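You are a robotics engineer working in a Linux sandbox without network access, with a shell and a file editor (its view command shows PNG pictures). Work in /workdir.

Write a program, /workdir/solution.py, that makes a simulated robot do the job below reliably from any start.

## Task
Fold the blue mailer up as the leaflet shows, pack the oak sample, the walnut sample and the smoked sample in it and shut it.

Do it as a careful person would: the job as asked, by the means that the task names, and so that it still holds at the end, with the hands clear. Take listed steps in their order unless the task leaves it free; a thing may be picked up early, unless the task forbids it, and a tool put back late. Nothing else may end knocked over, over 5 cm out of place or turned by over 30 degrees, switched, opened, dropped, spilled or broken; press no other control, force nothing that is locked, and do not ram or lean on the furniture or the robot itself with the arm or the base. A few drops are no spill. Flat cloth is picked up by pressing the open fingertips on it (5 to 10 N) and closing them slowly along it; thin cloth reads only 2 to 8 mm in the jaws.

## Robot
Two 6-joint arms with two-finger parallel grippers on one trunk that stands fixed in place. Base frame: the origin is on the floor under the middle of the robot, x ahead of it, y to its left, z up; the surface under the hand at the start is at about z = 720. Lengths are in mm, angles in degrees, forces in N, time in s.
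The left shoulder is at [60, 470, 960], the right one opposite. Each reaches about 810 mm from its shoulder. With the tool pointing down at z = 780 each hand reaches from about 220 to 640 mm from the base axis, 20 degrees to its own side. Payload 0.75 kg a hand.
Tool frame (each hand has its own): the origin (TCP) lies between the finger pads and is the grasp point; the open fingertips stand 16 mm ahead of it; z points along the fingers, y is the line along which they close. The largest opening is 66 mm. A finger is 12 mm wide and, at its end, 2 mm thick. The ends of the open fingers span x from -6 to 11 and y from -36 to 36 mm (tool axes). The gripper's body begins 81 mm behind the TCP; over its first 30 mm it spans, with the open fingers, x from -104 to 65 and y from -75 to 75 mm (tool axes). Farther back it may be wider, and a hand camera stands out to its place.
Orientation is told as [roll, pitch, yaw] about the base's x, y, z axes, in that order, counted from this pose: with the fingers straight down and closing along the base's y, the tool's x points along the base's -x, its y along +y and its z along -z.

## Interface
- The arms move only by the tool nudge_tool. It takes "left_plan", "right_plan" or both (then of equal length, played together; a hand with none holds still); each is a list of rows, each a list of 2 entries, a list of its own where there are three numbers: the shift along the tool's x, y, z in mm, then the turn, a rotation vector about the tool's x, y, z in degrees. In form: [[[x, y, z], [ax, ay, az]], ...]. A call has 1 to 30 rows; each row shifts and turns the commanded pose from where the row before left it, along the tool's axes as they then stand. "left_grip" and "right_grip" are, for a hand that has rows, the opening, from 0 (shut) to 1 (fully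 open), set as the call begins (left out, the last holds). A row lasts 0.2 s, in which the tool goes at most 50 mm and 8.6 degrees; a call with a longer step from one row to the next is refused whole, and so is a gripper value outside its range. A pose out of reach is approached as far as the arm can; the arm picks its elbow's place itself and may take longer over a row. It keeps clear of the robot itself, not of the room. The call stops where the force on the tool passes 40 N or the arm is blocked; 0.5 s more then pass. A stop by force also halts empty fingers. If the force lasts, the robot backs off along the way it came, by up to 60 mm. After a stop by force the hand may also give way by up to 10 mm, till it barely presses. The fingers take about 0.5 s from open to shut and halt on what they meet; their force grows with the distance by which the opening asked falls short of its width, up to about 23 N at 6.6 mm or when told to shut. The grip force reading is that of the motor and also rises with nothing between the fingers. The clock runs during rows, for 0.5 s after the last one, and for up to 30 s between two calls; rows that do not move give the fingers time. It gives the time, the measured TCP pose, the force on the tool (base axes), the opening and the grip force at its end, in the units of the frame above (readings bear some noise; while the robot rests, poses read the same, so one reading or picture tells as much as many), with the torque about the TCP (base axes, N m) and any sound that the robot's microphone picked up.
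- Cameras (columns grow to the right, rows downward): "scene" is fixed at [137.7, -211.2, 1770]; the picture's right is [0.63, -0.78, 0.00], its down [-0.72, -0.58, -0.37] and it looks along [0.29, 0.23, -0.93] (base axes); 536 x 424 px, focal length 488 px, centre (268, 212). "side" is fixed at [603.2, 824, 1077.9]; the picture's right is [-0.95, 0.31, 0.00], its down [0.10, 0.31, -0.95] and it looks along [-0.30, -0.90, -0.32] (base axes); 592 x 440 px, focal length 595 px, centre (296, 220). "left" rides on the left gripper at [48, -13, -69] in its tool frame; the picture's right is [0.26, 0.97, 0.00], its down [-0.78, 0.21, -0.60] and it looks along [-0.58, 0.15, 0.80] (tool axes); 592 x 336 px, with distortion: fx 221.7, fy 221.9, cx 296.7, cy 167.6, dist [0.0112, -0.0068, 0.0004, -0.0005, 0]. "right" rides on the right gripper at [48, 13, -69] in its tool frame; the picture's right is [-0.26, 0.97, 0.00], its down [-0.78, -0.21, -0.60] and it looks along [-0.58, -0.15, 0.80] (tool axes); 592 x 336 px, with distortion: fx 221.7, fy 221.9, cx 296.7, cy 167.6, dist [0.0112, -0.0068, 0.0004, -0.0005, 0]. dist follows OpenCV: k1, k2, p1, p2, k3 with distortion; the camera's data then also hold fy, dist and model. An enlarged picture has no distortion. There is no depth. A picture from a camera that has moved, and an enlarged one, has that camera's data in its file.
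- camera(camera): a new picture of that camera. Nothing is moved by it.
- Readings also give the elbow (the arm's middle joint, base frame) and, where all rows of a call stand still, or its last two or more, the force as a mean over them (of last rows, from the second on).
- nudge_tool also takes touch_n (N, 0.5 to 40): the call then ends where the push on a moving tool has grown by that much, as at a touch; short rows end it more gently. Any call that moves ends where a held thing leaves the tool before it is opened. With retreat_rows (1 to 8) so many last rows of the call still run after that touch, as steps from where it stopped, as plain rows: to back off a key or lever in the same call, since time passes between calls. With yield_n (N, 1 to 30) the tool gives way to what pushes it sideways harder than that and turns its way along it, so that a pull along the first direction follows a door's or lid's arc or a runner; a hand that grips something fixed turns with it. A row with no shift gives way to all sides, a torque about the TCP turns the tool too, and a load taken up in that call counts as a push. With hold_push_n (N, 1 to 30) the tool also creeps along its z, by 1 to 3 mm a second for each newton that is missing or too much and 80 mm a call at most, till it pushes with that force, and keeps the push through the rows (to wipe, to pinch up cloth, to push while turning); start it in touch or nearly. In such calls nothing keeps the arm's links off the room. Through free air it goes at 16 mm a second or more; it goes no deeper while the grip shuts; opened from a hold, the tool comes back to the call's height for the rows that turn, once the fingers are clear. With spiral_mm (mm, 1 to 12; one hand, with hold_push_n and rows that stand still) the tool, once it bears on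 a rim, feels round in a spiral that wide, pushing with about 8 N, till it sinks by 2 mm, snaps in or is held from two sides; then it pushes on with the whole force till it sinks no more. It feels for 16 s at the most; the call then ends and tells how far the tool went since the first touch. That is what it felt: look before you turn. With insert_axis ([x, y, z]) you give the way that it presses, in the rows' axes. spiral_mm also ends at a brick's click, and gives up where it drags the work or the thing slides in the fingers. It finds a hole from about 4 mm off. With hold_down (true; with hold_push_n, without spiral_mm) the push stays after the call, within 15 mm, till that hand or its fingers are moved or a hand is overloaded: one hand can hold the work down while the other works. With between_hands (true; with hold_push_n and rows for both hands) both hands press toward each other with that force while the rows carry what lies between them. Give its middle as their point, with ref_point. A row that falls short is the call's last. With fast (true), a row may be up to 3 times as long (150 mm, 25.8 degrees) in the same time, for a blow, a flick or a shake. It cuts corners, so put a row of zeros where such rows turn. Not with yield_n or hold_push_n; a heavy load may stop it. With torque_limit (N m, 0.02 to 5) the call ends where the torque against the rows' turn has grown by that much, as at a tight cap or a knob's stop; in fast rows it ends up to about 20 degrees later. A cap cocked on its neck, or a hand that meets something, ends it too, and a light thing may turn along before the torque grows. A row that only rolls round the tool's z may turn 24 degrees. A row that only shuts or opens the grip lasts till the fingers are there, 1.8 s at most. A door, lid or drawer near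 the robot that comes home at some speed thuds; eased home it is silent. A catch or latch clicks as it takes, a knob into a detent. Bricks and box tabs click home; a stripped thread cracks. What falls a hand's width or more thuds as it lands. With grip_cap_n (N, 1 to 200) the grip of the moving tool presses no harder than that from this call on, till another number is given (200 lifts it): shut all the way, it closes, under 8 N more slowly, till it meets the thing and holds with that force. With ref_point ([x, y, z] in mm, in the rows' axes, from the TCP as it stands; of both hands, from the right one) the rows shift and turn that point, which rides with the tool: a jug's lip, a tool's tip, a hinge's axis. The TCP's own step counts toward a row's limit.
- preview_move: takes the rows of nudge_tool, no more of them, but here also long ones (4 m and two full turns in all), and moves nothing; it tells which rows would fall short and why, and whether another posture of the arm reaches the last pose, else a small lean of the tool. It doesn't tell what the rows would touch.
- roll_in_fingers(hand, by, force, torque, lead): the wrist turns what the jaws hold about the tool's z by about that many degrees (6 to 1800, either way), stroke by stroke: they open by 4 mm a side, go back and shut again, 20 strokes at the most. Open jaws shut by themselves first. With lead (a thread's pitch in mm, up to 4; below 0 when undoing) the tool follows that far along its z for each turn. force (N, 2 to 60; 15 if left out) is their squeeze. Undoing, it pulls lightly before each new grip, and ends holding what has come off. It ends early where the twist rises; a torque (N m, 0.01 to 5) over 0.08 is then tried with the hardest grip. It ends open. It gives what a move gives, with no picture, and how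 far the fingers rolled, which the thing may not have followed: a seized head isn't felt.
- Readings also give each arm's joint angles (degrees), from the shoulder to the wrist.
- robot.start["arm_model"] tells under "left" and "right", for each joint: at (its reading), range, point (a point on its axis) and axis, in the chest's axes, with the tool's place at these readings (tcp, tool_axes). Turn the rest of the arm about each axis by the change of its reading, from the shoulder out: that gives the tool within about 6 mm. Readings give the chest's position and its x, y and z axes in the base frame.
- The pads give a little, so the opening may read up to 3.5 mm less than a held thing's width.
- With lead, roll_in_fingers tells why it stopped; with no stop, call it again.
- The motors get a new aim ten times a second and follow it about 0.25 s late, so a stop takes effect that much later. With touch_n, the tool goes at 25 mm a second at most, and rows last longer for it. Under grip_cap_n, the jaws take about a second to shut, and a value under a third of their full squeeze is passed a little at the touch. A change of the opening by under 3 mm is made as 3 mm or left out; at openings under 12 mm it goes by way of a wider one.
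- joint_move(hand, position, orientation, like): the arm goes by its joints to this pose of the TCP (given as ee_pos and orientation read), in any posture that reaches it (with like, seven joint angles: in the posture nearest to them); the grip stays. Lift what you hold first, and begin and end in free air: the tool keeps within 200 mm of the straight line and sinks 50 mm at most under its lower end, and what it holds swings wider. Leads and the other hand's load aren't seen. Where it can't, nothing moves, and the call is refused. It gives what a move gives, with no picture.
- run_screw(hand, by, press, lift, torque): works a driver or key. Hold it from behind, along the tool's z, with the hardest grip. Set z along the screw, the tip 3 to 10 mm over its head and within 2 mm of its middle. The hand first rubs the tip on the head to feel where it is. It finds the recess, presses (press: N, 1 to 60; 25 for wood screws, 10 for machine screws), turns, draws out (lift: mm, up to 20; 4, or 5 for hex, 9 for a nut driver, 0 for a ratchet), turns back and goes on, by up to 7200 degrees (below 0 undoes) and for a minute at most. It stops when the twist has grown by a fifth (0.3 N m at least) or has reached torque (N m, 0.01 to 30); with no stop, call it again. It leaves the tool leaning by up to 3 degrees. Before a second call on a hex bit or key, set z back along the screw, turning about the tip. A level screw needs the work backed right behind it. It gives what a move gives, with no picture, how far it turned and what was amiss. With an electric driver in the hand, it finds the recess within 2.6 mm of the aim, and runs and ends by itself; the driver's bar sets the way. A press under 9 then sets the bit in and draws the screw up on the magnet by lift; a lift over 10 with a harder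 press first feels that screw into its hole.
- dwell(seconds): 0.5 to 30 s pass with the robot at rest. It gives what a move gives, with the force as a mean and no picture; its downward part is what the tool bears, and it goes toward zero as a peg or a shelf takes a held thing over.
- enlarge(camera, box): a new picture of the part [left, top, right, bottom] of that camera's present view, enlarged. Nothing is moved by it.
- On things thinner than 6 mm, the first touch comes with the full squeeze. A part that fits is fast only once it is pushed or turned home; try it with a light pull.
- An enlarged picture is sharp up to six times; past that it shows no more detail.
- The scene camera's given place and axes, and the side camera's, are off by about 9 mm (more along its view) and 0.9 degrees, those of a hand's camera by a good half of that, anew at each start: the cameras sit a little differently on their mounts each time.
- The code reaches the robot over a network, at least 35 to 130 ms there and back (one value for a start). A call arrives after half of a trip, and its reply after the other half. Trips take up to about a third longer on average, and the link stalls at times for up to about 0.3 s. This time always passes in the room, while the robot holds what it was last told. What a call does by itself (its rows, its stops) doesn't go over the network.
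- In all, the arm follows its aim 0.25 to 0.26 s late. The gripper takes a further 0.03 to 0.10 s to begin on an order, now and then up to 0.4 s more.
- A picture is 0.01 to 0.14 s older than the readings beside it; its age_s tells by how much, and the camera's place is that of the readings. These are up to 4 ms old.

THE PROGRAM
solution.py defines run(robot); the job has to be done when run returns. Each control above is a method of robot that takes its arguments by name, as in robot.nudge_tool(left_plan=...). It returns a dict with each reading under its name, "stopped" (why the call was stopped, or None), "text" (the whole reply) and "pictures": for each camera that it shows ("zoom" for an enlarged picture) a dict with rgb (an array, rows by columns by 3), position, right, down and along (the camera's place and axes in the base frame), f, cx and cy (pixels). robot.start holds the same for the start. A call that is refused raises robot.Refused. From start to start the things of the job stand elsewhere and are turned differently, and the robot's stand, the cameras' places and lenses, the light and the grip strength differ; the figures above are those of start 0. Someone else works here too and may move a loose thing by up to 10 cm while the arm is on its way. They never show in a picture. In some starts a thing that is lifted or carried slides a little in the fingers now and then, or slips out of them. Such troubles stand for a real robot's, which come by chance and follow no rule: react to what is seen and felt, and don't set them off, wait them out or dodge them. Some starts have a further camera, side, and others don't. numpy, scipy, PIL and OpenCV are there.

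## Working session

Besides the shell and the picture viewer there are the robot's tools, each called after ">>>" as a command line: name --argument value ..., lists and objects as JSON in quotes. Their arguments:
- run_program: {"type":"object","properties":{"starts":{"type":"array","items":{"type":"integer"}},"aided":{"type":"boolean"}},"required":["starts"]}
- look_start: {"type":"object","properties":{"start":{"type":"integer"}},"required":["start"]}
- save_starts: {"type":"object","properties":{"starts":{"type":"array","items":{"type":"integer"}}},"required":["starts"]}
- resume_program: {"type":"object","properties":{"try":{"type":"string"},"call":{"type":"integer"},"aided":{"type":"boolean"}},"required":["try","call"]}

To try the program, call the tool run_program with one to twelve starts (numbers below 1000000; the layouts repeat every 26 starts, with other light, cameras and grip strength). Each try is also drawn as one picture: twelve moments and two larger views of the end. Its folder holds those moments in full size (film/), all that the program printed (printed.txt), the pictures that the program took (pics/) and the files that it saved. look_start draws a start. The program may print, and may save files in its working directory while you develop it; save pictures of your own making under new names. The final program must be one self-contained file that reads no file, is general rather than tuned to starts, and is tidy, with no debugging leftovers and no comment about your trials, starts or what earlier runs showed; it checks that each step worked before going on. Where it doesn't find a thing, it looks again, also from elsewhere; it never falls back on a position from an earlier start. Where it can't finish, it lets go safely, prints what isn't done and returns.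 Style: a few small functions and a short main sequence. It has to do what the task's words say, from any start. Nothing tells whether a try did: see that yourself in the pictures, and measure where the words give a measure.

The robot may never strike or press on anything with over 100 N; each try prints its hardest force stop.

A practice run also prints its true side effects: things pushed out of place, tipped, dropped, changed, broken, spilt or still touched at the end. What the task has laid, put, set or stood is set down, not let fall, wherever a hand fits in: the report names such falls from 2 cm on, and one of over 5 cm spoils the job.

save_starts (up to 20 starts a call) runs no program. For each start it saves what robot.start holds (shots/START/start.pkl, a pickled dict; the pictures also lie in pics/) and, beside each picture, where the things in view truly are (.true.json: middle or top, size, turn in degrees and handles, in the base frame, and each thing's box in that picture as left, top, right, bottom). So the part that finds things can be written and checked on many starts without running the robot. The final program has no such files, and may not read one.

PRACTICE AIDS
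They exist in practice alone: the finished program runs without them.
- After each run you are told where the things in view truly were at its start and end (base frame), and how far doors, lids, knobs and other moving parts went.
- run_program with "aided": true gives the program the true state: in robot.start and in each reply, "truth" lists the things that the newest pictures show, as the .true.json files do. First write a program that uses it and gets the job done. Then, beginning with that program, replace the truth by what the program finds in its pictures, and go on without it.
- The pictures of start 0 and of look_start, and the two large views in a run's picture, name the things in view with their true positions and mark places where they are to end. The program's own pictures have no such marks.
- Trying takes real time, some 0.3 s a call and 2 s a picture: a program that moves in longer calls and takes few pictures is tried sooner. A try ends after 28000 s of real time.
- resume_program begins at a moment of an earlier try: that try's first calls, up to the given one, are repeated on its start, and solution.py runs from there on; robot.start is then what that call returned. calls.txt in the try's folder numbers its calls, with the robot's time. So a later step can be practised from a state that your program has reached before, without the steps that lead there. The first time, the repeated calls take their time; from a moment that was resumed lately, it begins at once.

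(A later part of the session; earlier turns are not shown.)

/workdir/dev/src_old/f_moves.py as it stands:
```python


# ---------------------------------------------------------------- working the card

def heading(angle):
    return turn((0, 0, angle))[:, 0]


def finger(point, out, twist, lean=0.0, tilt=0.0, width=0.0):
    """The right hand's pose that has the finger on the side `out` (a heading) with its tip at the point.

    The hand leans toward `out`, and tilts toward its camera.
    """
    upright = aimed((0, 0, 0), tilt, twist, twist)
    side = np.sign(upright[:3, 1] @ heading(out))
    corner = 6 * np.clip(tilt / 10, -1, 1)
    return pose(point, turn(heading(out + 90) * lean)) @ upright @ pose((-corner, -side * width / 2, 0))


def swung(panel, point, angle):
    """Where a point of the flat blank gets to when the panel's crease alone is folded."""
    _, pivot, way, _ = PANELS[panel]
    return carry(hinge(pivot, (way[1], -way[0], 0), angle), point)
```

```bash
cd /workdir; cat src/f_moves.py src/g_samples.py
```

```text
# ---------------------------------------------------------------- a hand at work

NEAR = flat_pose(312, -10, -90)                         # where the blank's far edge is in reach
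FAR = flat_pose(396, -5, -90)                           # where its near edge is clear of the robot's stand
BENCH = flat_pose(375, -5, -90)                         # where the mailer stands for the rest of the work
STILL = (0, 0, 0)


def aimed(position, lean=0.0, toward=0.0, twist=0.0):
    """A fingertip pose in the mailer's frame, for the right hand.

    Upright and untwisted, the fingers close along v with the camera on the right. The hand then leans by
    `lean` in the direction `toward` (0: right, 90: toward the lid).
    """
    return pose(position, turn(heading(toward + 90) * lean) @ turn((0, 0, twist)) @ np.diag([1.0, -1, -1]))


def finger(point, out, twist, lean=0.0, tilt=0.0, width=0.0):
    """The right hand's pose that has the finger on the side `out` (a heading) with its tip at the point.

    The hand leans toward `out`, and tilts toward its camera.
    """
    upright = aimed((0, 0, 0), tilt, twist, twist)
    side = np.sign(upright[:3, 1] @ heading(out))
    corner = 6 * np.clip(tilt / 10, -1, 1)
    return pose(point, turn(heading(out + 90) * lean)) @ upright @ pose((-corner, -side * width / 2, 0))


def swung(panel, point, angle):
    """Where a point of the flat blank gets to when the panel's crease alone is folded."""
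    _, pivot, way, _ = PANELS[panel]
    return carry(hinge(pivot, (way[1], -way[0], 0), angle), point)


def cos(angle):
    return np.cos(np.radians(angle))


def sin(angle):
    return np.sin(np.radians(angle))


HOME = aimed((260, -20, 160), 15)
VIEWPOINTS = [HOME, aimed((190, -80, 190), 12, -45, -45), aimed((210, 70, 200), 15, 20, 30)]


class Hand:
    """One hand. Poses and forces are given in the mailer's frame as for the right hand, and mirrored for the left."""

    def __init__(self, name, eyes):
        self.name, self.eyes, self.rig, self.arm = name, eyes, eyes.rig, eyes.rig.arms[name]
        self.other = None

    @property
    def folds(self):
        return self.eyes.mailer.folds

    def frame(self, panel, folds=None):
        """What takes a panel's points from the flat blank to the mailer's frame, with some creases folded anew."""
        return Mailer(np.eye(4), self.folds | (folds or {})).frames()[panel]

    def mirrored(self, matrix):
        side = HANDS[self.name]
        return np.diag([side, 1, 1, 1]) @ matrix @ np.diag([1, side, 1, 1])

    def placed(self, matrix, place=None):
        return (self.eyes.mailer.place if place is None else place) @ self.mirrored(matrix)

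    def force(self, push):
        return (np.array(push, float) * (HANDS[self.name], 1, 1)) @ self.eyes.mailer.place[:3, :3].T

    def at(self):
        return self.mirrored(inverse(self.eyes.mailer.place) @ self.arm.tip())

    def go(self, path, speed=20, push=None, width=None):
        """Go through poses along straight lines."""
        self.rig.move({self.name: self.placed(np.array(path))}, speed, None if width is None else {self.name: width},
                      None if push is None else {self.name: self.force(push)})

    def sweep(self, pose_at, start, end, speed=10, push_at=lambda angle: STILL, step=10):
        """Follow a crease from one angle to another."""
        angles = np.linspace(start, end, int(abs(end - start) / step) + 2)[1:]
        self.go([pose_at(angle) for angle in angles], speed, [push_at(angle) for angle in angles])

    def fly(self, matrix, width=None, place=None):
        self.rig.travel({self.name: self.placed(matrix, place)}, None if width is None else {self.name: width})

    def press(self, push):
        self.rig.press(self.name, self.force(push))

    def insist(self, way, most):
        self.rig.insist(self.name, self.force(unit(way)), most)

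    def grip(self, width, rows=4, **options):
        self.rig.grip({self.name: width}, rows, **options)

    def settle(self, within=1.2):
        self.rig.settle(self.name, within=within)

    def wait(self, seconds=5):
        """Keep still: card takes a fold better the longer it is held."""
        self.rig.take(self.rig.robot.dwell(seconds=seconds))

    def back_off(self, distance, height):
        """Stop pushing, draw back along the fingers and then go up."""
        self.press(STILL)
        drawn = self.arm.aim() @ pose((0, 0, -distance))
        self.rig.move({self.name: [drawn, shift(drawn, z=max(TABLE + height - drawn[2, 3], 0))]}, 12)

    def home(self):
        self.fly(HOME, OPENING, BENCH)
        self.arm.resync()

    def withdraw(self):
        """Let go and get clear, wherever the hand is."""
        self.press(STILL)
        self.grip(min(self.arm.width + 12, OPENING), grip_cap_n=200)
        self.back_off(70, 90)
        here = self.at()
        if here[0, 3] < 200:
            self.go(shift(here, x=200 - here[0, 3]))
        self.home()

    def look(self, expected=None, spread=20):
        """Find the mailer again; expected gives the angles that some creases should now have."""
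        eyes, expected = self.eyes, expected or {}
        guess, views = eyes.mailer.bent(expected), []
        loose = {name: (min(angle, self.folds[name]) - spread, max(angle, self.folds[name]) + spread)
                 for name, angle in expected.items()}
        for viewpoint, distance in zip(VIEWPOINTS, (40, 160, 160)):
            if gap(self.arm.aim(), self.placed(viewpoint, BENCH))[0] > 1 or self.arm.width < OPENING - 3:
                self.fly(viewpoint, OPENING, BENCH)
            views = [eyes.overview([eyes.mailer, guess], distance), eyes.view(self.name)] + views[1:]
            if eyes.follow(views, guess, loose, distance):
                return
        raise Trouble("the mailer cannot be made out")

    def attempt(self, action, *arguments):
        """Do something; if the robot stops over it, get clear. Tells whether it ran through."""
        held = self.other.arm.aim(), self.other.arm.push
        try:
            action(self, *arguments)
            return True
        except Trouble as trouble:
            print(f"{action.__name__.replace('_', ' ')}: {trouble}")
            self.rig.move({self.other.name: held[0]}, 5, pushes={self.other.name: held[1]})
            self.withdraw()
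            return False

    def fold(self, action, expected, least, tries=4):
        """Repeat an action, which is told how often it has failed, till the first expected crease rests folded."""
        crease = next(iter(expected))
        for failures in range(tries):
            if self.folds[crease] < least:
                self.attempt(action, failures)
                self.look(expected)
        if self.folds[crease] < least:
            raise Trouble(f"the {crease} rests at {self.folds[crease]:.0f} degrees")


def both_fly(hands, matrix):
    hands[0].rig.travel({hand.name: hand.placed(matrix, BENCH) for hand in hands},
                        {hand.name: OPENING for hand in hands})


# ---------------------------------------------------------------- calibrating

SIGHTS = [aimed((40, 10, 55), twist=-45), aimed((100, 30, 70)), aimed((110, 30, 70), 30), aimed((150, 20, 70), 45),
          aimed((110, 30, 80), 30, 0, -60), aimed((80, 30, 90), 20, 60, -80), aimed((60, 0, 70), twist=-90),
          aimed((70, 20, 80), 10, 0, 50)]
ASIDE = aimed((330, -20, 220), 10)


def find_blank(hands):
    """The scene camera's view of the blank, with the arms out of its way."""
    for aside in (ASIDE, aimed((420, -80, 300), 10), aimed((300, 90, 120), 20)):
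        both_fly(hands, aside)
        view = hands[0].eyes.find_blank()
        if view:
            return view
    raise Trouble("the blank is not in sight")


def find_fingertips(hand):
    """Show the fingertips to their camera, before the blue of the blank."""
    for u, v, twist in product((40, 0, 100), (10, 50, 90), (-90, 0)):
        over = aimed((u, v, 50), 10, 0, twist)
        tip = hand.placed(over)
        eye, around = (tip @ inverse(TIP) @ hand.arm.mount)[:3, 3], carry(tip, block((-6, 16), (-46, 46), (0,)))
        backed = np.isfinite(hand.eyes.mailer.covers(eye, around)).all()
        if backed and tip[0, 3] > 285 and hand.arm.reaches(tip):
            hand.fly(over)
            if hand.eyes.find_fingertips(hand.name):
                return True
    return False


def sight_blank(hand):
    """Look at the blank from many postures. Tells whether enough of them showed it."""
    x, y = hand.eyes.mailer.place[:2, 3]
    place, seen = flat_pose(np.clip(x + 10, 325, 345), np.clip(y, -45, 45), -90), 0
    for height in (130, 180):
        hand.fly(aimed((60, 10, height), twist=-45), OPENING, place)
        if hand.eyes.sight(hand.name):
            if find_fingertips(hand):
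                for sight in SIGHTS:
                    hand.fly(sight, place=place)
                    hand.settle(3)
                    seen += hand.eyes.sight(hand.name)
            break
    hand.fly(ASIDE, place=BENCH)
    return seen >= 5


def calibrate(left, right):
    """Find out where the fingertips and the cameras truly are, with the flat blank as the gauge."""
    eyes = left.eyes
    for _ in range(4):
        find_blank((left, right))
        first, eyes.sightings = eyes.mailer.place, []
        if sight_blank(left) and sight_blank(right) and np.median(eyes.calibrate()) < 2:
            place = eyes.mailer.place
            view = find_blank((left, right))
            distance, angle = gap(first, eyes.mailer.place)
            if distance < 2.5 and angle < 0.8:
                view.camera = place @ inverse(eyes.mailer.place) @ view.camera
                eyes.mailer, eyes.scene = Mailer(place), view
                view = eyes.overview([eyes.mailer], 30)
                if locate_camera(view, eyes.mailer, place[:3, 3], (10, 1.2)) > 0.6:
                    eyes.scene.camera = view.camera
                    return
    raise Trouble("the arms cannot be calibrated on the blank")


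# ---------------------------------------------------------------- handling the samples

SURVEYS = [aimed((270, -60, 240), 15, -90, -90), aimed((140, 0, 220), 15, 180, -175), aimed((420, 0, 240), 15)]
BERTHS = [(-25, 1), (25, 1), (0, 2)]                    # in the box: how far to the right, and in which layer
CARRYING = 100                                          # the fingertips' height on the way


def survey(hands, woods):
    """Look over the table till the named samples are seen. Gives their tops and the views."""
    eyes, views = hands[0].eyes, []
    for viewpoint in SURVEYS:
        both_fly(hands, viewpoint)
        views += [eyes.view(camera) for camera in ("scene", *HANDS)]
        tops = find_samples(views, woods)
        if len(tops) == len(woods):
            both_fly(hands, HOME)
            return tops, views
    raise Trouble(f"the {' and the '.join(wood for wood in woods if wood not in tops)} sample cannot be seen")


def grasp(tilt=18, roll=0):
    """The fingertips' pose on a sample, from its top: across it, with the hand leaning away from its camera."""
    return pose((-2, 0, 4.5 + 20 * sin(abs(roll)) - SAMPLE[2]), turn((roll, 0, 0))) @ aimed((0, 0, 0), tilt, 180)


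def within_reach(hand, tip):
    """Whether a hand can come down to a pose without meeting the mailer or the robot's stand."""
    if not all(hand.arm.reaches(shift(tip, z=height)) for height in (0, CARRYING)):
        return False
    body = carry(tip, np.vstack([fill(hull)[::5] for hull in hand_hulls(OPENING)[2:]]))
    card = np.vstack([fill(corners)[::3] for corners in hand.eyes.mailer.corners()])
    return body[:, 0].min() > BEAM[:, 0].max() + 12 and cKDTree(card).query(body)[0].min() > 16


def choose_grasp(hands, top, slants=((18, 0),)):
    """A hand, the sample's top as that hand is to take it, and the grasp; or None if it is out of reach.

    The hand rather leans toward the robot than toward what stands round the work.
    """
    ways = sorted((top, top @ flat_pose(0, 0, 180, 0)), key=lambda way: -way[:2, 0] @ way[:2, 3])
    for slant in slants:
        for hand in sorted(hands, key=lambda hand: HANDS[hand.name] * top[1, 3]):
            for way in ways:
                if HANDS[hand.name] * top[1, 3] < 60 and within_reach(hand, way @ grasp(*slant)):
                    return hand, way, grasp(*slant)
    return None


ANY_SLANT = [(tilt, roll) for roll in (0, 7, -7, 13, -13) for tilt in (18, 30, 5, 42)]


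def check_hold(hand):
    if not 33 < hand.arm.width < 44:
        raise Trouble("the sample is not in the fingers")


def pick(hand, top, grip):
    """Look at a sample from close by, take it and lift it."""
    rig, name = hand.rig, hand.name
    rig.travel({name: shift(top @ grip, z=CARRYING)}, {name: OPENING})
    rig.move({name: shift(top @ grip, z=60)})
    seen = measure_sample(hand.eyes.view(name), top, 25)
    if seen is None or abs(wrap(yaw_of(seen) - yaw_of(top), 180)) > 15:
        raise Trouble("the sample is no longer where it was")
    tip = flat_pose(*seen[:2, 3], yaw_of(top) + wrap(yaw_of(seen) - yaw_of(top), 180), top[2, 3]) @ grip
    rig.move({name: shift(tip, z=22)})
    hand.settle()
    rig.move({name: tip}, 6)
    hand.grip(0, 5)
    check_hold(hand)
    rig.move({name: shift(tip, z=CARRYING)}, 15)
    check_hold(hand)


def set_down(hand, tip):
    """Lower the sample from the carrying height till it rests, and let it go."""
    rig, name = hand.rig, hand.name
    over = pose((*tip[:2, 3], TABLE + CARRYING), tip[:3, :3])
    rig.move({name: over}, 25)
    check_hold(hand)
    rig.move({name: shift(tip, z=20)}, 12)
    hand.settle()
    check_hold(hand)
    rig.move({name: shift(tip, z=-1.5)}, 4)
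    hand.grip(SAMPLE[1] + 7)
    rig.move({name: over}, 12)


def kept_free(place, grid):
    """For each point of a grid, how far it lies outside the room that the blank takes on its way and at work."""
    step, room = grid[0, 1, 0] - grid[0, 0, 0], []
    for start, end, margin in ((place, NEAR, 20), (NEAR, FAR, 40)):
        free = np.ones(grid.shape[:2], np.uint8)
        for share in np.linspace(0, 1, 12):
            for corners in Mailer(between(start, end, share)).corners():
                cv2.fillPoly(free, [np.round((corners - grid[0, 0])[:, :2] / step).astype(np.int32)], 0)
        room.append(ndimage.distance_transform_edt(free) * step - margin)
    return np.min(room, axis=0)


class Ground:
    """A map of the table that tells where a sample is in the way and where one can be set aside."""

    def __init__(self, views, place):
        self.grid = level_grid((430, 0, TABLE), 600, 2.5)
        self.bare, self.free = bare_room(views, self.grid), kept_free(place, self.grid)

    def least(self, values, points):
        columns, rows = ((points - self.grid[0, 0])[:, :2] / 2.5).round().astype(int).clip(0, len(self.grid) - 1).T
        return values[rows, columns].min()

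    def in_the_way(self, top, margin=0):
        return self.least(self.free, carry(top, block((-42, 0, 42), (-20, 20), (0,)))) < margin

    def spot(self, hand, top, grip):
        """The nearest bare place out of the way where this hand can put the sample and take it again."""
        side = -HANDS[hand.name]
        spots = [flat_pose(x, side * y, side * yaw, top[2, 3]) for x in range(290, 561, 15)
                 for y in range(160, 441, 15) for yaw in (0, 25, -25, 50)]
        fingers = block((-42, -20, 0, 20, 42), (-20, 0, 20), (0,)), block((-10, 10), (-38, 38), (0,))
        for spot in sorted(spots, key=lambda spot: gap(spot, top)[0] + abs(spot[1, 3]) + abs(yaw_of(spot))):
            if (not self.in_the_way(spot, 8) and self.least(self.bare, carry(spot, np.vstack(fingers))) > 14
                    and within_reach(hand, spot @ grip) and within_reach(hand, spot @ grasp())):
                return spot
        raise Trouble("there is no room to set a sample aside")


def set_aside(hand, top, grip, ground):
    spot = ground.spot(hand, top, grip)
    pick(hand, top, grip)
    hand.rig.travel({hand.name: shift(spot @ grip, z=CARRYING)})
    set_down(hand, spot @ grip)
    hand.home()


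def shift_sample(hands, wood, top, ground):
    choice = choose_grasp(hands, top, ANY_SLANT)
    if choice is None:
        raise Trouble(f"the {wood} sample is out of reach")
    choice[0].attempt(set_aside, *choice[1:], ground)


def clear_the_bench(left, right):
    """Set aside the samples that lie where the blank is to be worked."""
    for _ in range(8):
        left.look()
        tops, views = survey((left, right), list(WOODS))
        ground = Ground(views, left.eyes.mailer.place)
        in_the_way = [wood for wood, top in tops.items() if ground.in_the_way(top)]
        if not in_the_way:
            return
        shift_sample((left, right), in_the_way[0], tops[in_the_way[0]], ground)
    raise Trouble("the samples stay in the way")


def berth(hand, wood):
    """Where a sample's top is to be in the box."""
    across, layer = BERTHS[list(WOODS).index(wood)]
    return hand.eyes.mailer.place @ flat_pose(across, 2.5, 90, CARD + layer * SAMPLE[2])


def stow(hand, top, grip, wood):
    """Carry a sample into the box."""
    pick(hand, top, grip)
    hand.rig.travel({hand.name: hand.eyes.mailer.place @ flat_pose(290 * HANDS[hand.name], -10, 90, CARRYING + 12)
                     @ grip})
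    check_hold(hand)
    set_down(hand, berth(hand, wood) @ grip)


def is_packed(hand, wood):
    """Whether the hand, over the box, sees the sample in its place there."""
    hand.grip(OPENING, 2)
    seen = measure_sample(hand.eyes.view(hand.name), berth(hand, wood), 12)
    hand.go(shift(hand.at(), x=260 - hand.at()[0, 3]), 30)
    return seen is not None and abs(wrap(yaw_of(seen) - yaw_of(berth(hand, wood)), 180)) < 12


def pack(left, right, wood):
    for _ in range(6):
        tops, views = survey((left, right), list(WOODS)[list(WOODS).index(wood):])
        choice = choose_grasp((left, right), tops[wood])
        if choice is None:
            shift_sample((left, right), wood, tops[wood], Ground(views, BENCH))
            continue
        hand, top, grip = choice
        hand.look()
        if hand.attempt(stow, top, grip, wood) and is_packed(hand, wood):
            return
    raise Trouble(f"the {wood} sample does not get into the box")
```

```bash
cd /workdir; cat src/h_folding.py src/i_main.py
```

```text
# ---------------------------------------------------------------- holding the mailer

def hold_down(hand, spot, force, width):
    """Press the card on the table with the fingertips."""
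    hand.fly(shift(spot, z=90), width)
    hand.go(shift(spot, z=9), 30)
    hand.settle()
    hand.go(spot, 3)
    hand.press((0, 0, -force))


def let_up(hand):
    hand.press(STILL)
    hand.go(shift(hand.at(), z=6), 6)
    hand.back_off(30, 100)
    hand.home()


def stands_at(mailer, station):
    distance, angle = gap(mailer.place, station)
    return distance < 10 and angle < 2.5


def drag(hands, station, spot):
    """Drag the blank to a station, with a fingertip of each hand on it."""
    def tips(place, height=0.0):
        return {hand.name: pose(hand.placed(aimed((*spot, 5.5 + height)), place)[:3, 3],
                                hand.placed(aimed(STILL, 25), BENCH)[:3, :3]) for hand in hands}

    rig, start, down = hands[0].rig, hands[0].eyes.mailer.place, np.array([0, 0, -5.0])
    marks = [tips(between(start, station, share)) for share in np.linspace(0, 1, 9)]
    paths = {name: np.array([mark[name] for mark in marks]) for name in HANDS}
    leads = {name: [down + 3 * unit(step) for step in np.diff(path[:, :3, 3], axis=0)] for name, path in paths.items()}
    rig.travel(tips(start, 70), dict.fromkeys(HANDS, 0))
    rig.move(tips(start, 8))
    rig.settle(*HANDS, within=2)
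    rig.move(marks[0], 3)
    rig.move({name: path[[0, *range(9), -1, -1]] for name, path in paths.items()}, 8,
             pushes={name: [down, lead[0], *lead, lead[-1], down] for name, lead in leads.items()})
    rig.move({name: [path[-1], shift(path[-1], z=70)] for name, path in paths.items()}, 15,
             pushes=dict.fromkeys(HANDS, STILL))
    hands[0].eyes.mailer.place = station
    both_fly(hands, HOME)


def slide(left, right, station):
    """Slide the blank to a station, with the fingertips as far apart as the robot's stand lets them be."""
    eyes = left.eyes
    right.look()
    for _ in range(5):
        if not stands_at(eyes.mailer, station):
            spots = [(u, v) for u, v in ((170, 10), (130, 25), (110, 75), (100, 150))
                     if carry(eyes.mailer.place, [(u, v, 0), (-u, v, 0)])[:, 0].min() > 285]
            drag((left, right), station, (spots + [(100, 165)])[0])
            right.look()
    if not stands_at(eyes.mailer, station):
        raise Trouble("the blank does not slide to its place")


def pinch_wall(hand, way_in, width, force):
    """Take the front wall between the fingers, bring the box to the bench and press it down there."""
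    hand.fly(way_in[0], width)
    hand.go(way_in[1:-1])
    hand.settle()
    hand.go(way_in[-1], 8)
    hand.grip(0, 5)
    if not stands_at(hand.eyes.mailer, BENCH):
        hand.eyes.mailer.place = BENCH
        hand.go(way_in[-1], 6)
    hand.press((0, 0, -force))


def unpinch_wall(hand, way_in):
    hand.press(STILL)
    hand.grip(24, 3)
    hand.go(way_in[-2::-1])
    hand.home()


UPRIGHT_PINCH = [aimed((150, -60, 130), 18, 0, -180), aimed((56, -51.5, 90), 18, 0, -180),
                 aimed((46, -51.5, 36), 18, 0, -180)]
LEANING_PINCH = [aimed(spot, 37) for spot in ((176, -61.5, 99), (76, -51.5, 89), (59, -51.5, 75), (46, -51.5, 49))]


def hold_front(hand):
    pinch_wall(hand, UPRIGHT_PINCH, 40, 10)
    hand.folds["front"] = 90.0
    hand.other.look()


def release_front(hand):
    unpinch_wall(hand, UPRIGHT_PINCH)


# ---------------------------------------------------------------- the front and back walls

def catch_edge(hand, panel, point, out, twist, tilt, push, lift):
    """Give a crease its first set: the edge sticks to a finger that pushes against it, and is lifted.

    The finger ends just over the table under the edge. Gives the point of the edge that it took.
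    """
    def at(spot, angle=0):
        return finger(swung(panel, spot, angle), out, twist, 10, tilt, OPENING)

    outward, edge, top = heading(out), np.array([*point, 0.0]), 40
    hand.fly(at(edge + 7 * outward + (0, 0, 70)), OPENING)
    hand.go(at(edge + 7 * outward + (0, 0, 7)))
    hand.settle()
    hand.go(at(edge + 7 * outward), 3)
    hand.press((0, 0, -4))
    edge[2] = np.clip((hand.at() - at(edge))[2, 3], -4, 4)
    hand.go(at(edge), 1, (0, 0, -2) - push * outward)

    def grab(angle):
        force = (0, 0, lift * min(angle / 10, 1)) - push * outward
        return swung(panel, edge + force, angle) - swung(panel, edge, angle)

    hand.sweep(partial(at, edge), 0, top, 4, grab, 7)
    hand.sweep(partial(at, edge), top, 15, 5, lambda angle: -0.8 * push * outward * (angle - 15) / (top - 15))
    hand.go([at(edge + 14 * outward, 15), at(edge + 14 * outward + (0, 0, 1.8))], 5)
    hand.go(at(edge - 5 * outward + (0, 0, 1.8)), 4)
    return edge


def arc_push(side, force):
    """The push that folds the front (side -1) or the back (side 1) wall, which grows downward past upright."""
    return lambda angle: (0, -side * force * sin(angle), force * cos(angle) - np.interp(angle, (130, 152), (0, 6)))


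def lift_back(hand, failures):
    edge = catch_edge(hand, "back", (92, 200.8), 71, -19, 20, 4 + failures % 3, 1.2 + 0.3 * (failures % 3))

    def under(angle):
        deeper = min(angle, 60) / 6
        return finger(swung("back", edge + (deeper - 2, -7 - deeper, 0), angle), 71, -19, 10, 20 + angle / 10, OPENING)

    hand.sweep(under, 1, 92, 10, arc_push(1, 1.6))
    hand.wait()
    hand.sweep(under, 92, 35)
    hand.go([shift(under(35), 70, 0, 10), shift(under(35), 100, -100, 40)])


def lift_front(hand, failures):
    edge = catch_edge(hand, "front", (28 + 3 * failures, -112.8), -90, 0, 24, 8 + failures % 2, 3.5)

    def under(angle):
        deeper = min(angle, 60) / 6
        return finger(swung("front", edge + (1.5 * deeper, 5 + deeper, -1), angle), -90, 0, 10, 24 + deeper, OPENING)

    hand.sweep(under, 2, 105, 10, arc_push(-1, 3))
    hand.wait()
    hand.sweep(under, 105, 45)
    hand.go(shift(under(45), 30, -4, 70))


def crease_front(hand, failures):
    """Fold the front wall far over, so that it springs back to upright."""
    def behind(angle):
        return finger(swung("front", (25, -98.8, -0.7), angle), -90, 0, 10, 15, 40)

    start, top = min(hand.folds["front"] - 30, 55), 152 + 2 * failures
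    entry = shift(behind(start), y=-8)
    hand.fly(shift(entry, 20, 0, 70), 40)
    hand.go([shift(entry, z=45), entry], 15)
    hand.sweep(behind, start, 128, 10, arc_push(-1, 3))
    hand.sweep(behind, 128, top, 0.8, arc_push(-1, 3), 6)
    hand.wait(6)
    hand.sweep(behind, top, 66)
    hand.go(shift(behind(66), 30, 0, 70))


def behind_back(angle, across=95, radius=128, lean=10, width=0):
    """A finger behind the back wall or what hangs on it, by default the wing."""
    return finger(swung("back", (across, 51.5 + radius, -1), angle), 90, 0, lean,
                  np.interp(across, (70, 95), (10, 25)), width)


def push_back(hand, start, top, width=0):
    """Get a finger behind the wing and fold the back wall with it."""
    behind = partial(behind_back, width=width)
    hand.fly(shift(behind(start), x=80), width)
    hand.go(behind(start), 10)
    hand.sweep(behind, start, top, 12, arc_push(1, 1.5))


def leave_back(hand, top, end, width=0):
    behind = partial(behind_back, width=width)
    hand.sweep(behind, top, end, 12)
    hand.go(shift(behind(end), x=80))


def crease_back(hand, failures):
    """Fold the back wall far over, so that it springs back to upright."""
    if hand.folds["back"] < 68:
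        push_back(hand, hand.folds["back"] - 10, 130, 50)
        hand.wait(3)
        leave_back(hand, 130, 58, 50)
    top, push, low = 153 + 2 * failures, arc_push(1, 3), partial(behind_back, across=62, radius=48, lean=25)
    push_back(hand, 55, 130)
    hand.go([behind_back(132, 70, 110, 20), low(132)], 8, [arc_push(1, 1.5)(130), push(130)])
    hand.sweep(low, 132, top, 0.8, push, 6)
    hand.insist(push(top), 14)
    hand.wait(6)
    hand.go([low(132), behind_back(130, 70, 110, 20), behind_back(130)], 8, STILL)
    leave_back(hand, 130, 70)


def right_back(hand, failures):
    """Stand the back wall up again, as far as its ears let it go."""
    push_back(hand, min(hand.folds["back"] - 16, 62), 98)
    hand.wait(2 + 3 * failures)
    leave_back(hand, 98, 70)


def raise_back(left, right):
    slide(left, right, NEAR)
    hold_down(left, aimed((0, -20, 5), 30), 12, 60)
    right.look()
    right.fold(lift_back, {"back": 45}, 28, 6)
    let_up(left)


def raise_front(left, right):
    slide(left, right, FAR)
    hold_down(left, aimed((10, 26, 5.5), 36), 16, 36)
    right.look()
    right.fold(lift_front, {"front": 58}, 40, 6)
    let_up(left)


def crease_walls(left, right):
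    hold_down(left, aimed((185, 0, 5), 30), 14, 60)
    right.look()
    right.fold(crease_front, {"front": 90, "left front ear": -20, "right front ear": -20}, 84)
    let_up(left)
    slide(left, right, BENCH)
    hold_down(left, aimed((185, 0, 5), 30), 14, 60)
    right.look()
    right.fold(crease_back, {"back": 88, "left back ear": -15, "right back ear": -15}, 83)
    let_up(left)


# ---------------------------------------------------------------- ears and side walls

def swing_flap(hand, pose_at, push_at, start, top, most):
    """Fold an ear or a wing far in with the shut fingers, so that it springs back to square."""
    hand.fly(shift(pose_at(start), 100, 0, 50), 0)
    hand.go([shift(pose_at(start), 55, 0, 10), pose_at(start)], 15)
    hand.sweep(pose_at, start, top, 6, push_at)
    hand.insist(push_at(top), most)
    hand.wait()
    hand.sweep(pose_at, top, 70)
    hand.go(shift(pose_at(70), 80, 0, 15), 15)


def fold_ear(hand, wall):
    ear, side = f"right {wall} ear", 1 if wall == "back" else -1

    def behind(angle):
        twist = np.interp(angle, (-30, 60, 150), (5, -22, -35)) if side > 0 else np.interp(angle, (0, 150), (-10, 2))
        return aimed(carry(hand.frame(ear, {ear: angle}), (117, side * 67.5, -5)), 45, twist, twist)

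    def swing_ear(hand, failures):
        top = (153 if side > 0 else 161) + 3 * failures
        swing_flap(hand, behind, lambda angle: 1.5 * hand.frame(ear, {ear: angle})[:3, 2], -50, top, 3 + failures)

    hand.fold(swing_ear, {f"{hand.name} {wall} ear": 88, wall: hand.folds[wall]}, 80)


def fold_ears(left, right):
    for hand in (right, left):
        hand.other.look()
        hold_front(hand.other)
        fold_ear(hand, "back")
        fold_ear(hand, "front")
        if hand is right:
            release_front(left)


def raise_side(hand, failures):
    """While the other hand lifts the mailer a little, get a finger under the side flap, and stand the flap up."""
    def under(angle, off=-2):
        lean, depth = np.interp(angle, (0, 90), (35, 25)), np.interp(angle, (0, 30, 70), (9, 10, 20))
        spot = swung("right outer", (215, -12, 0), angle) + (off - depth * sin(lean), 0, -depth * cos(lean))
        return finger(spot, 0, -90, lean, 0, OPENING)

    holder, held = hand.other, hand.other.arm.aim()
    hand.fly(shift(under(5, 18), z=80), OPENING)
    holder.press(STILL)
    hand.rig.move({holder.name: shift(held, z=20 + 4 * failures)}, 4)
    hand.go(shift(under(5, 18), z=8))
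    hand.settle()
    hand.go([under(5, 18), under(5)], 4)
    hand.go(under(9), 4, (-1, 0, 1))
    hand.rig.move({holder.name: held}, 4)
    holder.press((0, 0, -10))
    hand.sweep(under, 9, 90, 10, lambda angle: (-1.5, 0, 1.2 * cos(angle)))
    hand.wait(2)
    hand.sweep(lambda angle: under(angle, 0), 90, 42)
    hand.go([shift(under(42, 0), 30, 0, 20), aimed((240, -20, 150), 5)])


def astride(across, height, width, lean=0):
    """The open hand over a side wall, with its inner finger's tip at a point."""
    return finger((across, -6, height), 180, 90, -lean, -12, width)


def roll_side(hand):
    """Push the side wall upright and roll its inner half over the ears, till the hand is astride the wall."""
    def rolled(angle):
        return astride(85 - 38 * sin(angle) + 4 * cos(angle), 63 + 38 * cos(angle) + 4 * sin(angle), 60, 12)

    hand.fly(astride(215, 150, 60, 5), 60)
    hand.go(astride(210, 60, 60, 12))
    hand.go([astride(*spot, 60, 12) for spot in ((165, 78), (140, 95), (110, 105), (94, 103))], 8, (-1, 0, 0))
    hand.go([rolled(angle) for angle in (15, 30, 45, 60, 75)], 6, (-1.5, 0, -2))
    release_front(hand.other)
    hand.go([rolled(90), astride(43, 48, 60, 8), astride(42, 35, 60)], 4, (0, 0, -2))


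def latch_side(hand):
    """Squeeze the two halves of the wall together and slide down them, till the tab is in its slot."""
    for width, height in ((48, 36), (38, 27), (28, 19), (20, 14)):
        hand.go(astride(90 - width, height, width), 4, STILL, width)
    hand.go(astride(85, 14, 0), 2, width=0)
    hand.grip(0, 3)
    hand.grip(0, grip_cap_n=7)
    hand.go(astride(85, 4, 0), 1, (0, 0, -8))
    hand.press(STILL)
    hand.grip(62, grip_cap_n=200)
    hand.go([astride(40, 14, 62), astride(40, 90, 62)], 10)
    hand.go(astride(190, 120, 62), 30)


def close_side(hand):
    roll_side(hand)
    latch_side(hand)


def fold_side(hand):
    """With the other hand on the front wall, make one side wall; that hand ends clear."""
    outer, top, inner = (f"{hand.name} {panel}" for panel in ("outer", "top", "inner"))
    for _ in range(3):
        hand.fold(right_back, {"back": 87}, 83)
        hand.fold(raise_side, {outer: 48}, 25)
        hand.rig.heard = ""
        hand.attempt(close_side)
        if hand.other.arm.width < 10:
            release_front(hand.other)
        if "click" in hand.rig.heard:
            hand.folds.update({outer: 90, top: 88, inner: 92, "front": 90, "back": 89,
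                               f"{hand.name} front ear": 90, f"{hand.name} back ear": 90})
            hand.look()
            return
        hand.look({outer: 60, top: 55, inner: 55}, 40)
        hold_front(hand.other)
    raise Trouble(f"the {hand.name} wall's tab does not catch")


def fold_sides(left, right):
    fold_side(left)
    hold_front(left)
    fold_side(right)


# ---------------------------------------------------------------- the lid

def bend_tuck(hand, failures):
    """Take the tuck flap by its end from the side and roll it over."""
    def pinched(angle):
        return hand.frame("tuck", {"tuck": angle}) @ pose((54, 248, 1.5), [(0, 0, -1), (1, 0, 0), (0, -1, 0)])

    start, top = hand.folds["tuck"], 140 + 4 * failures
    hand.fly(aimed((260, 0, 190), 15))
    hand.fly(shift(pinched(start), 110, 0, 30), 44)
    hand.go([shift(pinched(start), 70, 0, 8), pinched(start)], 15)
    hand.settle()
    hand.grip(0, 5)
    hand.sweep(pinched, start, top)
    hand.wait()
    hand.sweep(pinched, top, 72)
    hand.grip(20)
    hand.go([shift(pinched(72), 40), shift(pinched(72), 130, 0, 30)], 15)
    hand.fly(aimed((260, 0, 170), 25))


def swing_wing(hand, failures):
    def frame(angle):
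        give = np.interp(angle, (-20, 10, 55, 90, 130), (0, 11, 11, 4, -3))
        return hand.frame("right wing", {"right wing": angle, "lid": hand.folds["lid"] + give})

    def behind(angle):
        twist = np.interp(angle, (-30, 60, 150), (15, 0, -20))
        return aimed(carry(frame(angle), (np.interp(angle, (40, 110), (120, 115)), 159.4, -5)), 65, twist, twist)

    swing_flap(hand, behind, lambda angle: np.interp(angle, (-20, 10), (0, 3)) * frame(angle)[:3, 2], -40,
               153 + 3 * failures, 8)


def bend_flaps(left, right):
    right.look()
    right.fold(bend_tuck, {"tuck": 65, "lid": 0}, 52)
    for hand in (right, left):
        pinch_wall(hand.other, LEANING_PINCH, 26, 8)
        hand.look()
        hand.fold(swing_wing, {f"{hand.name} wing": 90, "lid": 0}, 84)
        unpinch_wall(hand.other, LEANING_PINCH)
        hand.look()


def crease_lid(hand, failures):
    """Push the lid over, with the tuck flap still outside, so that it stays half shut."""
    def behind(angle):
        return finger(carry(hand.frame("lid", {"lid": angle}), (20, 192, -2)), 90, 0,
                      np.interp(angle, (0, 60), (12, 0)), np.interp(angle, (0, 80), (25, 18)))

    start, top = hand.folds["lid"] - 14, 76 + 4 * failures
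    hand.fly(aimed((200, 80, 170), 25), 0)
    hand.go(behind(start))
    hand.sweep(behind, start, top, 5, lambda angle: (0, -2 * cos(angle), -2 * sin(angle) - 1), 6)
    hand.wait()
    hand.sweep(behind, top, 30, 6)
    hand.go([shift(behind(30), 10, 10, 40), aimed((200, 40, 190), 20)])


def round_corner(hand, lid, tuck, width=None, lean=0):
    """The hand over the corner between lid and tuck flap, with a fingertip on each, and the opening for that.

    With a width given, only the finger on the lid keeps to its place.
    """
    folds = {"lid": lid, "tuck": tuck}
    front = carry(hand.frame("tuck", folds), (22, 212 + np.interp(tuck, (65, 122), (36, 27)), 0))
    rear = carry(hand.frame("lid", folds), (22, 190, 0))
    if width is not None:
        return finger(rear, 90, 0, -lean, 18, width), width
    _, along, up = rear - front
    return finger(front, -90, 0, np.degrees(np.arctan2(up, along)), 18, np.hypot(up, along)), np.hypot(up, along)


def tuck_in(hand, failures):
    """Squeeze the tuck flap under the lid, lead it in behind the front wall and press the lid home."""
    lid, tuck, tight = hand.folds["lid"], hand.folds["tuck"], 132
    start, width = round_corner(hand, lid, tuck - 4)
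    hand.fly(aimed((200, 0, 190), 20), width)
    hand.go([shift(start, z=50), shift(start, z=8)])
    hand.settle()
    hand.go(start, 3)
    for share in (0.25, 0.5, 0.75, 1):
        squeezed, width = round_corner(hand, lid + (43 - 3 * failures - lid) * min(2 * share, 1),
                                       tuck + (tight - tuck) * share)
        hand.go(squeezed, 3, width=width)
        hand.grip(width, 1)
    hand.go([round_corner(hand, angle, tight)[0] for angle in (50, 57, 64)], 3)
    for angle, width in ((66, 38), (70, 50)):
        hand.go(round_corner(hand, angle, 100, width, np.interp(angle, (64, 90), (30, 5)))[0], 3, width=width)
    path = [round_corner(hand, angle, 100, 50, np.interp(angle, (64, 90), (30, 5)))[0] for angle in (75, 82, 90)]
    hand.go(path, 3, (0, 0, -3))
    hand.press((0, 0, -10))
    hand.wait()
    hand.press(STILL)
    hand.go(shift(path[-1], z=20), 2)
    hand.go([shift(path[-1], z=90), aimed((200, 0, 170), 15)])


def shut_lid(left, right):
    wall_top = finger((86, -12, 63.5), 0, 90, 40)
    left.fly(shift(wall_top, 90, 0, 50), 0)
    left.go(shift(wall_top, 6, 0, 10))
    left.settle()
    left.go([shift(wall_top, z=4), wall_top], 3)
    left.press((0, 0, -18))
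    right.look()
    right.fold(crease_lid, {"lid": 45, "tuck": right.folds["tuck"]}, 33)
    right.fold(tuck_in, {"lid": 90, "tuck": 88}, 85)
    left.back_off(60, 110)
    left.home()
    right.look({"lid": 90})
    if right.folds["lid"] < 85:
        raise Trouble("the lid has come open again")


# ---------------------------------------------------------------- the job

STEPS = [
    ("finding the blank", calibrate),
    ("making room", clear_the_bench),
    ("raising the back wall", raise_back),
    ("raising the front wall", raise_front),
    ("creasing them", crease_walls),
    ("folding the ears in", fold_ears),
    ("making the side walls", fold_sides),
    *((f"packing the {wood} sample", partial(pack, wood=wood)) for wood in WOODS),
    ("bending the tuck flap and the wings", bend_flaps),
    ("shutting the lid", shut_lid),
]


def run(robot):
    eyes = Eyes(Rig(robot))
    left, right = Hand("left", eyes), Hand("right", eyes)
    left.other, right.other = right, left
    for number, (_, step) in enumerate(STEPS):
        try:
            step(left, right)
        except (Trouble, robot.Refused) as trouble:
            for hand in (right, left):
                with suppress(Trouble, robot.Refused):
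                    hand.withdraw()
            print(f"Stopped, because {trouble}. Not done:", "; ".join(name for name, _ in STEPS[number:]))
            return
    print("The mailer is folded, packed and shut.")
```

```bash
cd /workdir; cat dev/hook.py; cat dev/x.py; cat dev/build.sh; cat dev/sub.py; cat dev/show.py; ls dev; nproc; free -g
```

```text
# ---- dev hooks
import pickle, os, time, traceback, builtins, gzip
from PIL import Image as _Image
_out=open('log.txt','w'); _n=[0]; _S={}
def say(*a):
    with np.printoptions(precision=1,suppress=True,linewidth=200): builtins.print(*a,file=_out,flush=True)
def print(*a,**k):
    builtins.print(*a,**k); say('PRINT',*a)
def _short(n): return ''.join(w[0] for w in n.split()) if ' ' in n else n
class Spy:
    def __init__(s,r): s._r=r; s.start=r.start; s.Refused=r.Refused; s.truth={}; s.when={}; s.calls=0; s.clock=0; s.fmax=0; s.note(r.start)
    def note(s,r):
        s.clock=r.get('clock',s.clock)
        if r.get('pictures') and r.get('truth') is not None:
            for t in r['truth']: s.truth[t['name']]=t; s.when[t['name']]=s.clock
    def __getattr__(s,k):
        def f(**kw):
            r=getattr(s._r,k)(**kw); s.calls+=1; s.note(r)
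            t=[l for l in r.get('text','').split('\n') if l and not l.startswith(('stops so far','left_','right_','chest','clock','left joints','right joints'))]
            if t and k not in('camera','enlarge'): say('   #%d'%s.calls,*[x[:160] for x in t])
            return r
        return f
    def folds(s): return {n[12:]:t['now'] for n,t in s.truth.items() if 'now' in t and n.startswith('blue mailer')}
def overlay(view,mailer=None,reach=4):
    im=view.rgb.astype(np.uint8).copy()
    cs,_=cv2.findContours(view.hidden,cv2.RETR_LIST,cv2.CHAIN_APPROX_NONE); cv2.drawContours(im,cs,-1,(255,0,255),1)
    if mailer is not None:
        e=Edges(view,mailer,reach); P=view.pixels(e.points(mailer.frames()))
        for p,sh,fo in zip(P,e.shown,e.found):
            if sh: cv2.circle(im,tuple(int(x) for x in p*16),14,(0,255,0) if fo else (255,0,0),-1,cv2.LINE_AA,4)
    return im
def keep(im,tag):
    _n[0]+=1; _Image.fromarray(im).save('v%03d_%s.jpg'%(_n[0],tag.replace(' ','_')),quality=90)
def snap(tag,half=170,cams=('side',),at=(0,0,50)):
    rig=_S['eyes'].rig; mailer=_S['eyes'].mailer
    for cam in cams:
        if cam in HANDS: keep(rig.picture(cam)['rgb'],tag); continue
        if cam not in _S['start']['pictures']: cam='scene'
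        p=_S['start']['pictures'][cam]
        v=View(p,camera_pose(p)); P=carry(mailer.place,at); q=v.pixels(P); H,W=p['rgb'].shape[:2]
        h=min(half*p['f']/np.linalg.norm(P-p['position']),H/2); w=h*W/H; x=np.clip(q[0],w,W-w); y=np.clip(q[1],h,H-h)
        keep(rig.picture(cam,[x-w,y-h,x+w,y+h])['rgb'],'%d_%s'%(rig.robot.calls,tag))
    say('#%d snap'%rig.robot.calls,tag,_truth())
def _truth():
    spy=_S['spy']; t=spy.truth.get('blue mailer')
    if not t: return ''
    return 'T(%.0f,%.0f,%.1f tilt %.0f) '%(*t['centre'][:2],t['yaw'],t['tilt'])+' '.join('%s=%.0f'%(_short(n[12:]),x['now']) for n,x in sorted(spy.truth.items()) if 'now' in x and n.startswith('blue mailer') and abs(x['now'])>2 and spy.clock-spy.when[n]<1.5)
def _pack(v): return dict(v.__dict__,rgb=v.rgb.astype(np.uint8),blue=None)
def _unpack(d):
    v=View.__new__(View); v.__dict__.update(d); v.rgb=v.rgb.astype(np.float32); v.blue=300*(v.rgb[...,2]-v.rgb[...,0])/(v.rgb[...,2]+v.rgb[...,0]+40); return v
def checkpoint(tag=''):
    e=_S['eyes']; spy=_S['spy']
    st=dict(arms={n:a.__dict__ for n,a in e.rig.arms.items()},eyes={k:v for k,v in e.__dict__.items() if k not in('rig','mailer','scene')},scene=_pack(e.scene),mailer=e.mailer.__dict__,calls=spy.calls,origin=_S['origin'],step=_S.get('step'))
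    pickle.dump(st,open('ck_%d.pkl'%spy.calls,'wb'))
_follow=Eyes.follow
def _follow2(self,views,guess,loose,distance):
    spy=_S['spy']; t0=time.process_time(); ok=_follow(self,views,guess,loose,distance); dt=time.process_time()-t0; m=_S['fit']
    pickle.dump(dict(views=[_pack(v) for v in views],guess=guess.__dict__,loose=loose,distance=distance,fit=m.__dict__,truth={n:t for n,t in spy.truth.items() if spy.clock-spy.when[n]<25},ok=ok),open('look_%d.pkl'%spy.calls,'wb'))
    ims=[overlay(v,m) for v in (views[0],views[1])]; h=340; keep(np.hstack([cv2.resize(i,(i.shape[1]*h//i.shape[0],h),interpolation=cv2.INTER_AREA) for i in ims]),'%d_look'%spy.calls)
    say('#%d t%.0f look %s E(%.0f,%.0f,%.1f)'%(spy.calls,spy.clock,'ok' if ok else 'FAIL',*m.place[:2,3],yaw_of(m.place)),' '.join('%s=%.0f'%(_short(n),a) for n,a in m.folds.items() if abs(a)>2),'| %d/%d %.1fs'%(*tally(views,m),dt),*['%s %d/%d'%(_short(n),*tally(views,m,hanging_on(n,loose))) for n in loose])
    if spy.truth: say('          ',_truth())
    if ok: checkpoint()
    return ok
Eyes.follow=_follow2
_fit=fit_mailer
def fit_mailer(*a,**k): _S['fit']=_fit(*a,**k); return _S['fit']
_attempt=Hand.attempt
def _attempt2(self,action,*a):
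    say('#%d t%.0f %s %s'%(_S['spy'].calls,_S['spy'].clock,self.name,action.__name__),*[x for x in a if isinstance(x,(int,str))]); return _attempt(self,action,*a)
Hand.attempt=_attempt2
_wait=Hand.wait
def _wait2(self,seconds=5):
    _wait(self,seconds); say('      hold err',(self.at()-self.mirrored(inverse(self.eyes.mailer.place)@self.arm.aim()))[:3,3],'F',self.arm.force)
    if SNAP: snap('hold')
Hand.wait=_wait2
_fs=find_samples
def find_samples(views,woods):
    spy=_S['spy']; t0=time.process_time(); r=_fs(views,woods)
    pickle.dump(dict(views=[_pack(v) for v in views],woods=woods,truth=spy.truth),open('survey_%d.pkl'%spy.calls,'wb'))
    say('#%d samples %.1fs'%(spy.calls,time.process_time()-t0),*['%s(%.0f,%.0f,%.0f)'%(w,*t[:2,3],yaw_of(t)) for w,t in r.items()],'T',*['%s(%.0f,%.0f,%.0f)'%(w,*spy.truth[w+' sample']['centre'][:2],spy.truth[w+' sample']['yaw']) for w in WOODS if w+' sample' in spy.truth]); return r
_ms=measure_sample
def measure_sample(view,top,distance):
    spy=_S['spy']; r=_ms(view,top,distance); im=overlay(view)
    if r is not None: cv2.polylines(im,[view.pixels(carry(r,[(-42,-20,0),(42,-20,0),(42,20,0),(-42,20,0)])).astype(np.int32)],True,(0,255,0),1)
    keep(im,'%d_sample'%spy.calls); pickle.dump(dict(view=_pack(view),top=top,distance=distance,truth=spy.truth),open('measure_%d.pkl'%spy.calls,'wb'))
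    say('#%d measure'%spy.calls,None if r is None else np.r_[r[:3,3],yaw_of(r)],'guess',np.r_[top[:3,3],yaw_of(top)],*['T%s'%np.r_[t['centre'],t['yaw']].round(1).tolist() for n,t in spy.truth.items() if n.endswith('sample') and np.linalg.norm(t['centre']-top[:3,3])<35]); return r
_sight=Eyes.sight
def _sight2(self,name):
    ok=_sight(self,name); say('   #%d sight'%_S['spy'].calls,name,ok,*([self.calibrate(),self.rig.arms[name].offset] if not ok or sum(s[0]==name for s in self.sightings)==9 else [])) if not ok or sum(s[0]==name for s in self.sightings)==9 else 0; return ok
Eyes.sight=_sight2
_ff=Eyes.find_fingertips
def _ff2(self,name):
    m=self.rig.arms[name].mount; ok=_ff(self,name); say('   #%d tips'%_S['spy'].calls,name,ok,(self.rig.arms[name].mount-m)[:3,3]); return ok
Eyes.find_fingertips=_ff2
def _stepper(name,f,k):
    def g(l,r):
        _S['step']=k; say('== #%d t%.0f real %.0f step %d %s'%(_S['spy'].calls,_S['spy'].clock,time.time()-_S['t0'],k,name)); checkpoint(); f(l,r)
    return g
STEPS=[(n,_stepper(n,f,k)) for k,(n,f) in enumerate(STEPS)]
SNAP=False; RESUME=None; FIRST=None; UPTO=None; NEXT=None
_run=run; _Eyes=Eyes
def run(robot):
    global Eyes,STEPS
    spy=_S['spy']=Spy(robot); _S['t0']=time.time(); first=0
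    if RESUME:
        import glob
        d=glob.glob('/workdir/runs/%03d_start%s'%(RESUME[0],RESUME[2] if len(RESUME)>2 else '*'))[0]; st=pickle.load(open(d+'/ck_%d.pkl'%RESUME[1],'rb')); _S['origin']=st['origin']
        spy.start=pickle.load(open(glob.glob('/workdir/runs/*/start_%s.pkl'%st['origin'])[0],'rb')); spy.calls=st['calls']; first=st['step'] if NEXT is None else NEXT; _S['step']=st['step']
    else:
        _S['origin']='%d'%(time.time()*1000); pickle.dump(dict(robot.start),open('start_%s.pkl'%_S['origin'],'wb'))
    _S['start']=spy.start
    def make(rig):
        e=_S['eyes']=_Eyes(rig)
        if RESUME:
            for n,a in rig.arms.items(): a.__dict__.update(st['arms'][n])
            e.__dict__.update(st['eyes']); e.scene=_unpack(st['scene']); e.mailer=Mailer(st['mailer']['place'],st['mailer']['folds'])
        return e
    Eyes=make; STEPS=([('dev',FIRST)] if FIRST else [])+STEPS[first:UPTO]
    try: _run(spy)
    except Exception: say(traceback.format_exc()); raise
    say('== end #%d t%.0f real %.0f'%(spy.calls,spy.clock,time.time()-_S['t0']))
SNAP=True; RESUME=(48,318,18)
_go=Hand.go
def _go2(self,*a,**k):
    _go(self,*a,**k); f=traceback.extract_stack()[-2]
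    if f.name in('raise_side','roll_side','latch_side','tuck_in'): snap('%s_%d'%(f.name,f.lineno),130); say('      err',(self.at()-self.mirrored(inverse(self.eyes.mailer.place)@self.arm.aim()))[:3,3],'w',self.arm.width)
Hand.go=_go2
#!/bin/bash
cd /workdir; cat src/*.py dev/hook.py "$@" > solution.py; python3 -m py_compile solution.py
def sub(f,a,b,n=1):
    f='/workdir/src/'+[x for x in __import__('os').listdir('/workdir/src') if x.startswith(f)][0]
    s=open(f).read(); assert s.count(a)==n,(f,a,s.count(a)); open(f,'w').write(s.replace(a,b))
# usage: show.py run cols width [indices or slices]
import sys; sys.path.insert(0,'/workdir/dev')
from an import *
d=rundir(sys.argv[1]); fs=sorted(glob.glob(d+'/v*.jpg'))
sel=[]
for a in sys.argv[4:]:
    if ':' in a: sel+=fs[slice(*[int(x) if x else None for x in a.split(':')])]
    elif a.lstrip('-').isdigit(): sel.append(fs[int(a)])
    else: sel+=[f for f in fs if a in f.split('/')[-1]]
sel=sel or fs
if not sel: sys.exit("no pictures")
mont([np.array(Image.open(f)) for f in sel],int(sys.argv[2]),int(sys.argv[3]),labels=[str(fs.index(f))+' '+f.split('/')[-1][5:-4] for f in sel])
a.png
an.py
b.png
base.py
build.sh
dry.py
geo.py
hook.py
kin.py
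lay.py
log.sh
m0.png
m1.png
m2.png
mont.py
old
pnp.py
reach.py
rect.py
s1.py
s2.py
show.py
src_old
sub.py
t1.py
tq.py
tq2.py
x.py
2
               total        used        free      shared  buff/cache   available
Mem:               3           0           3           0           0           3
Swap:              0           0           0
```

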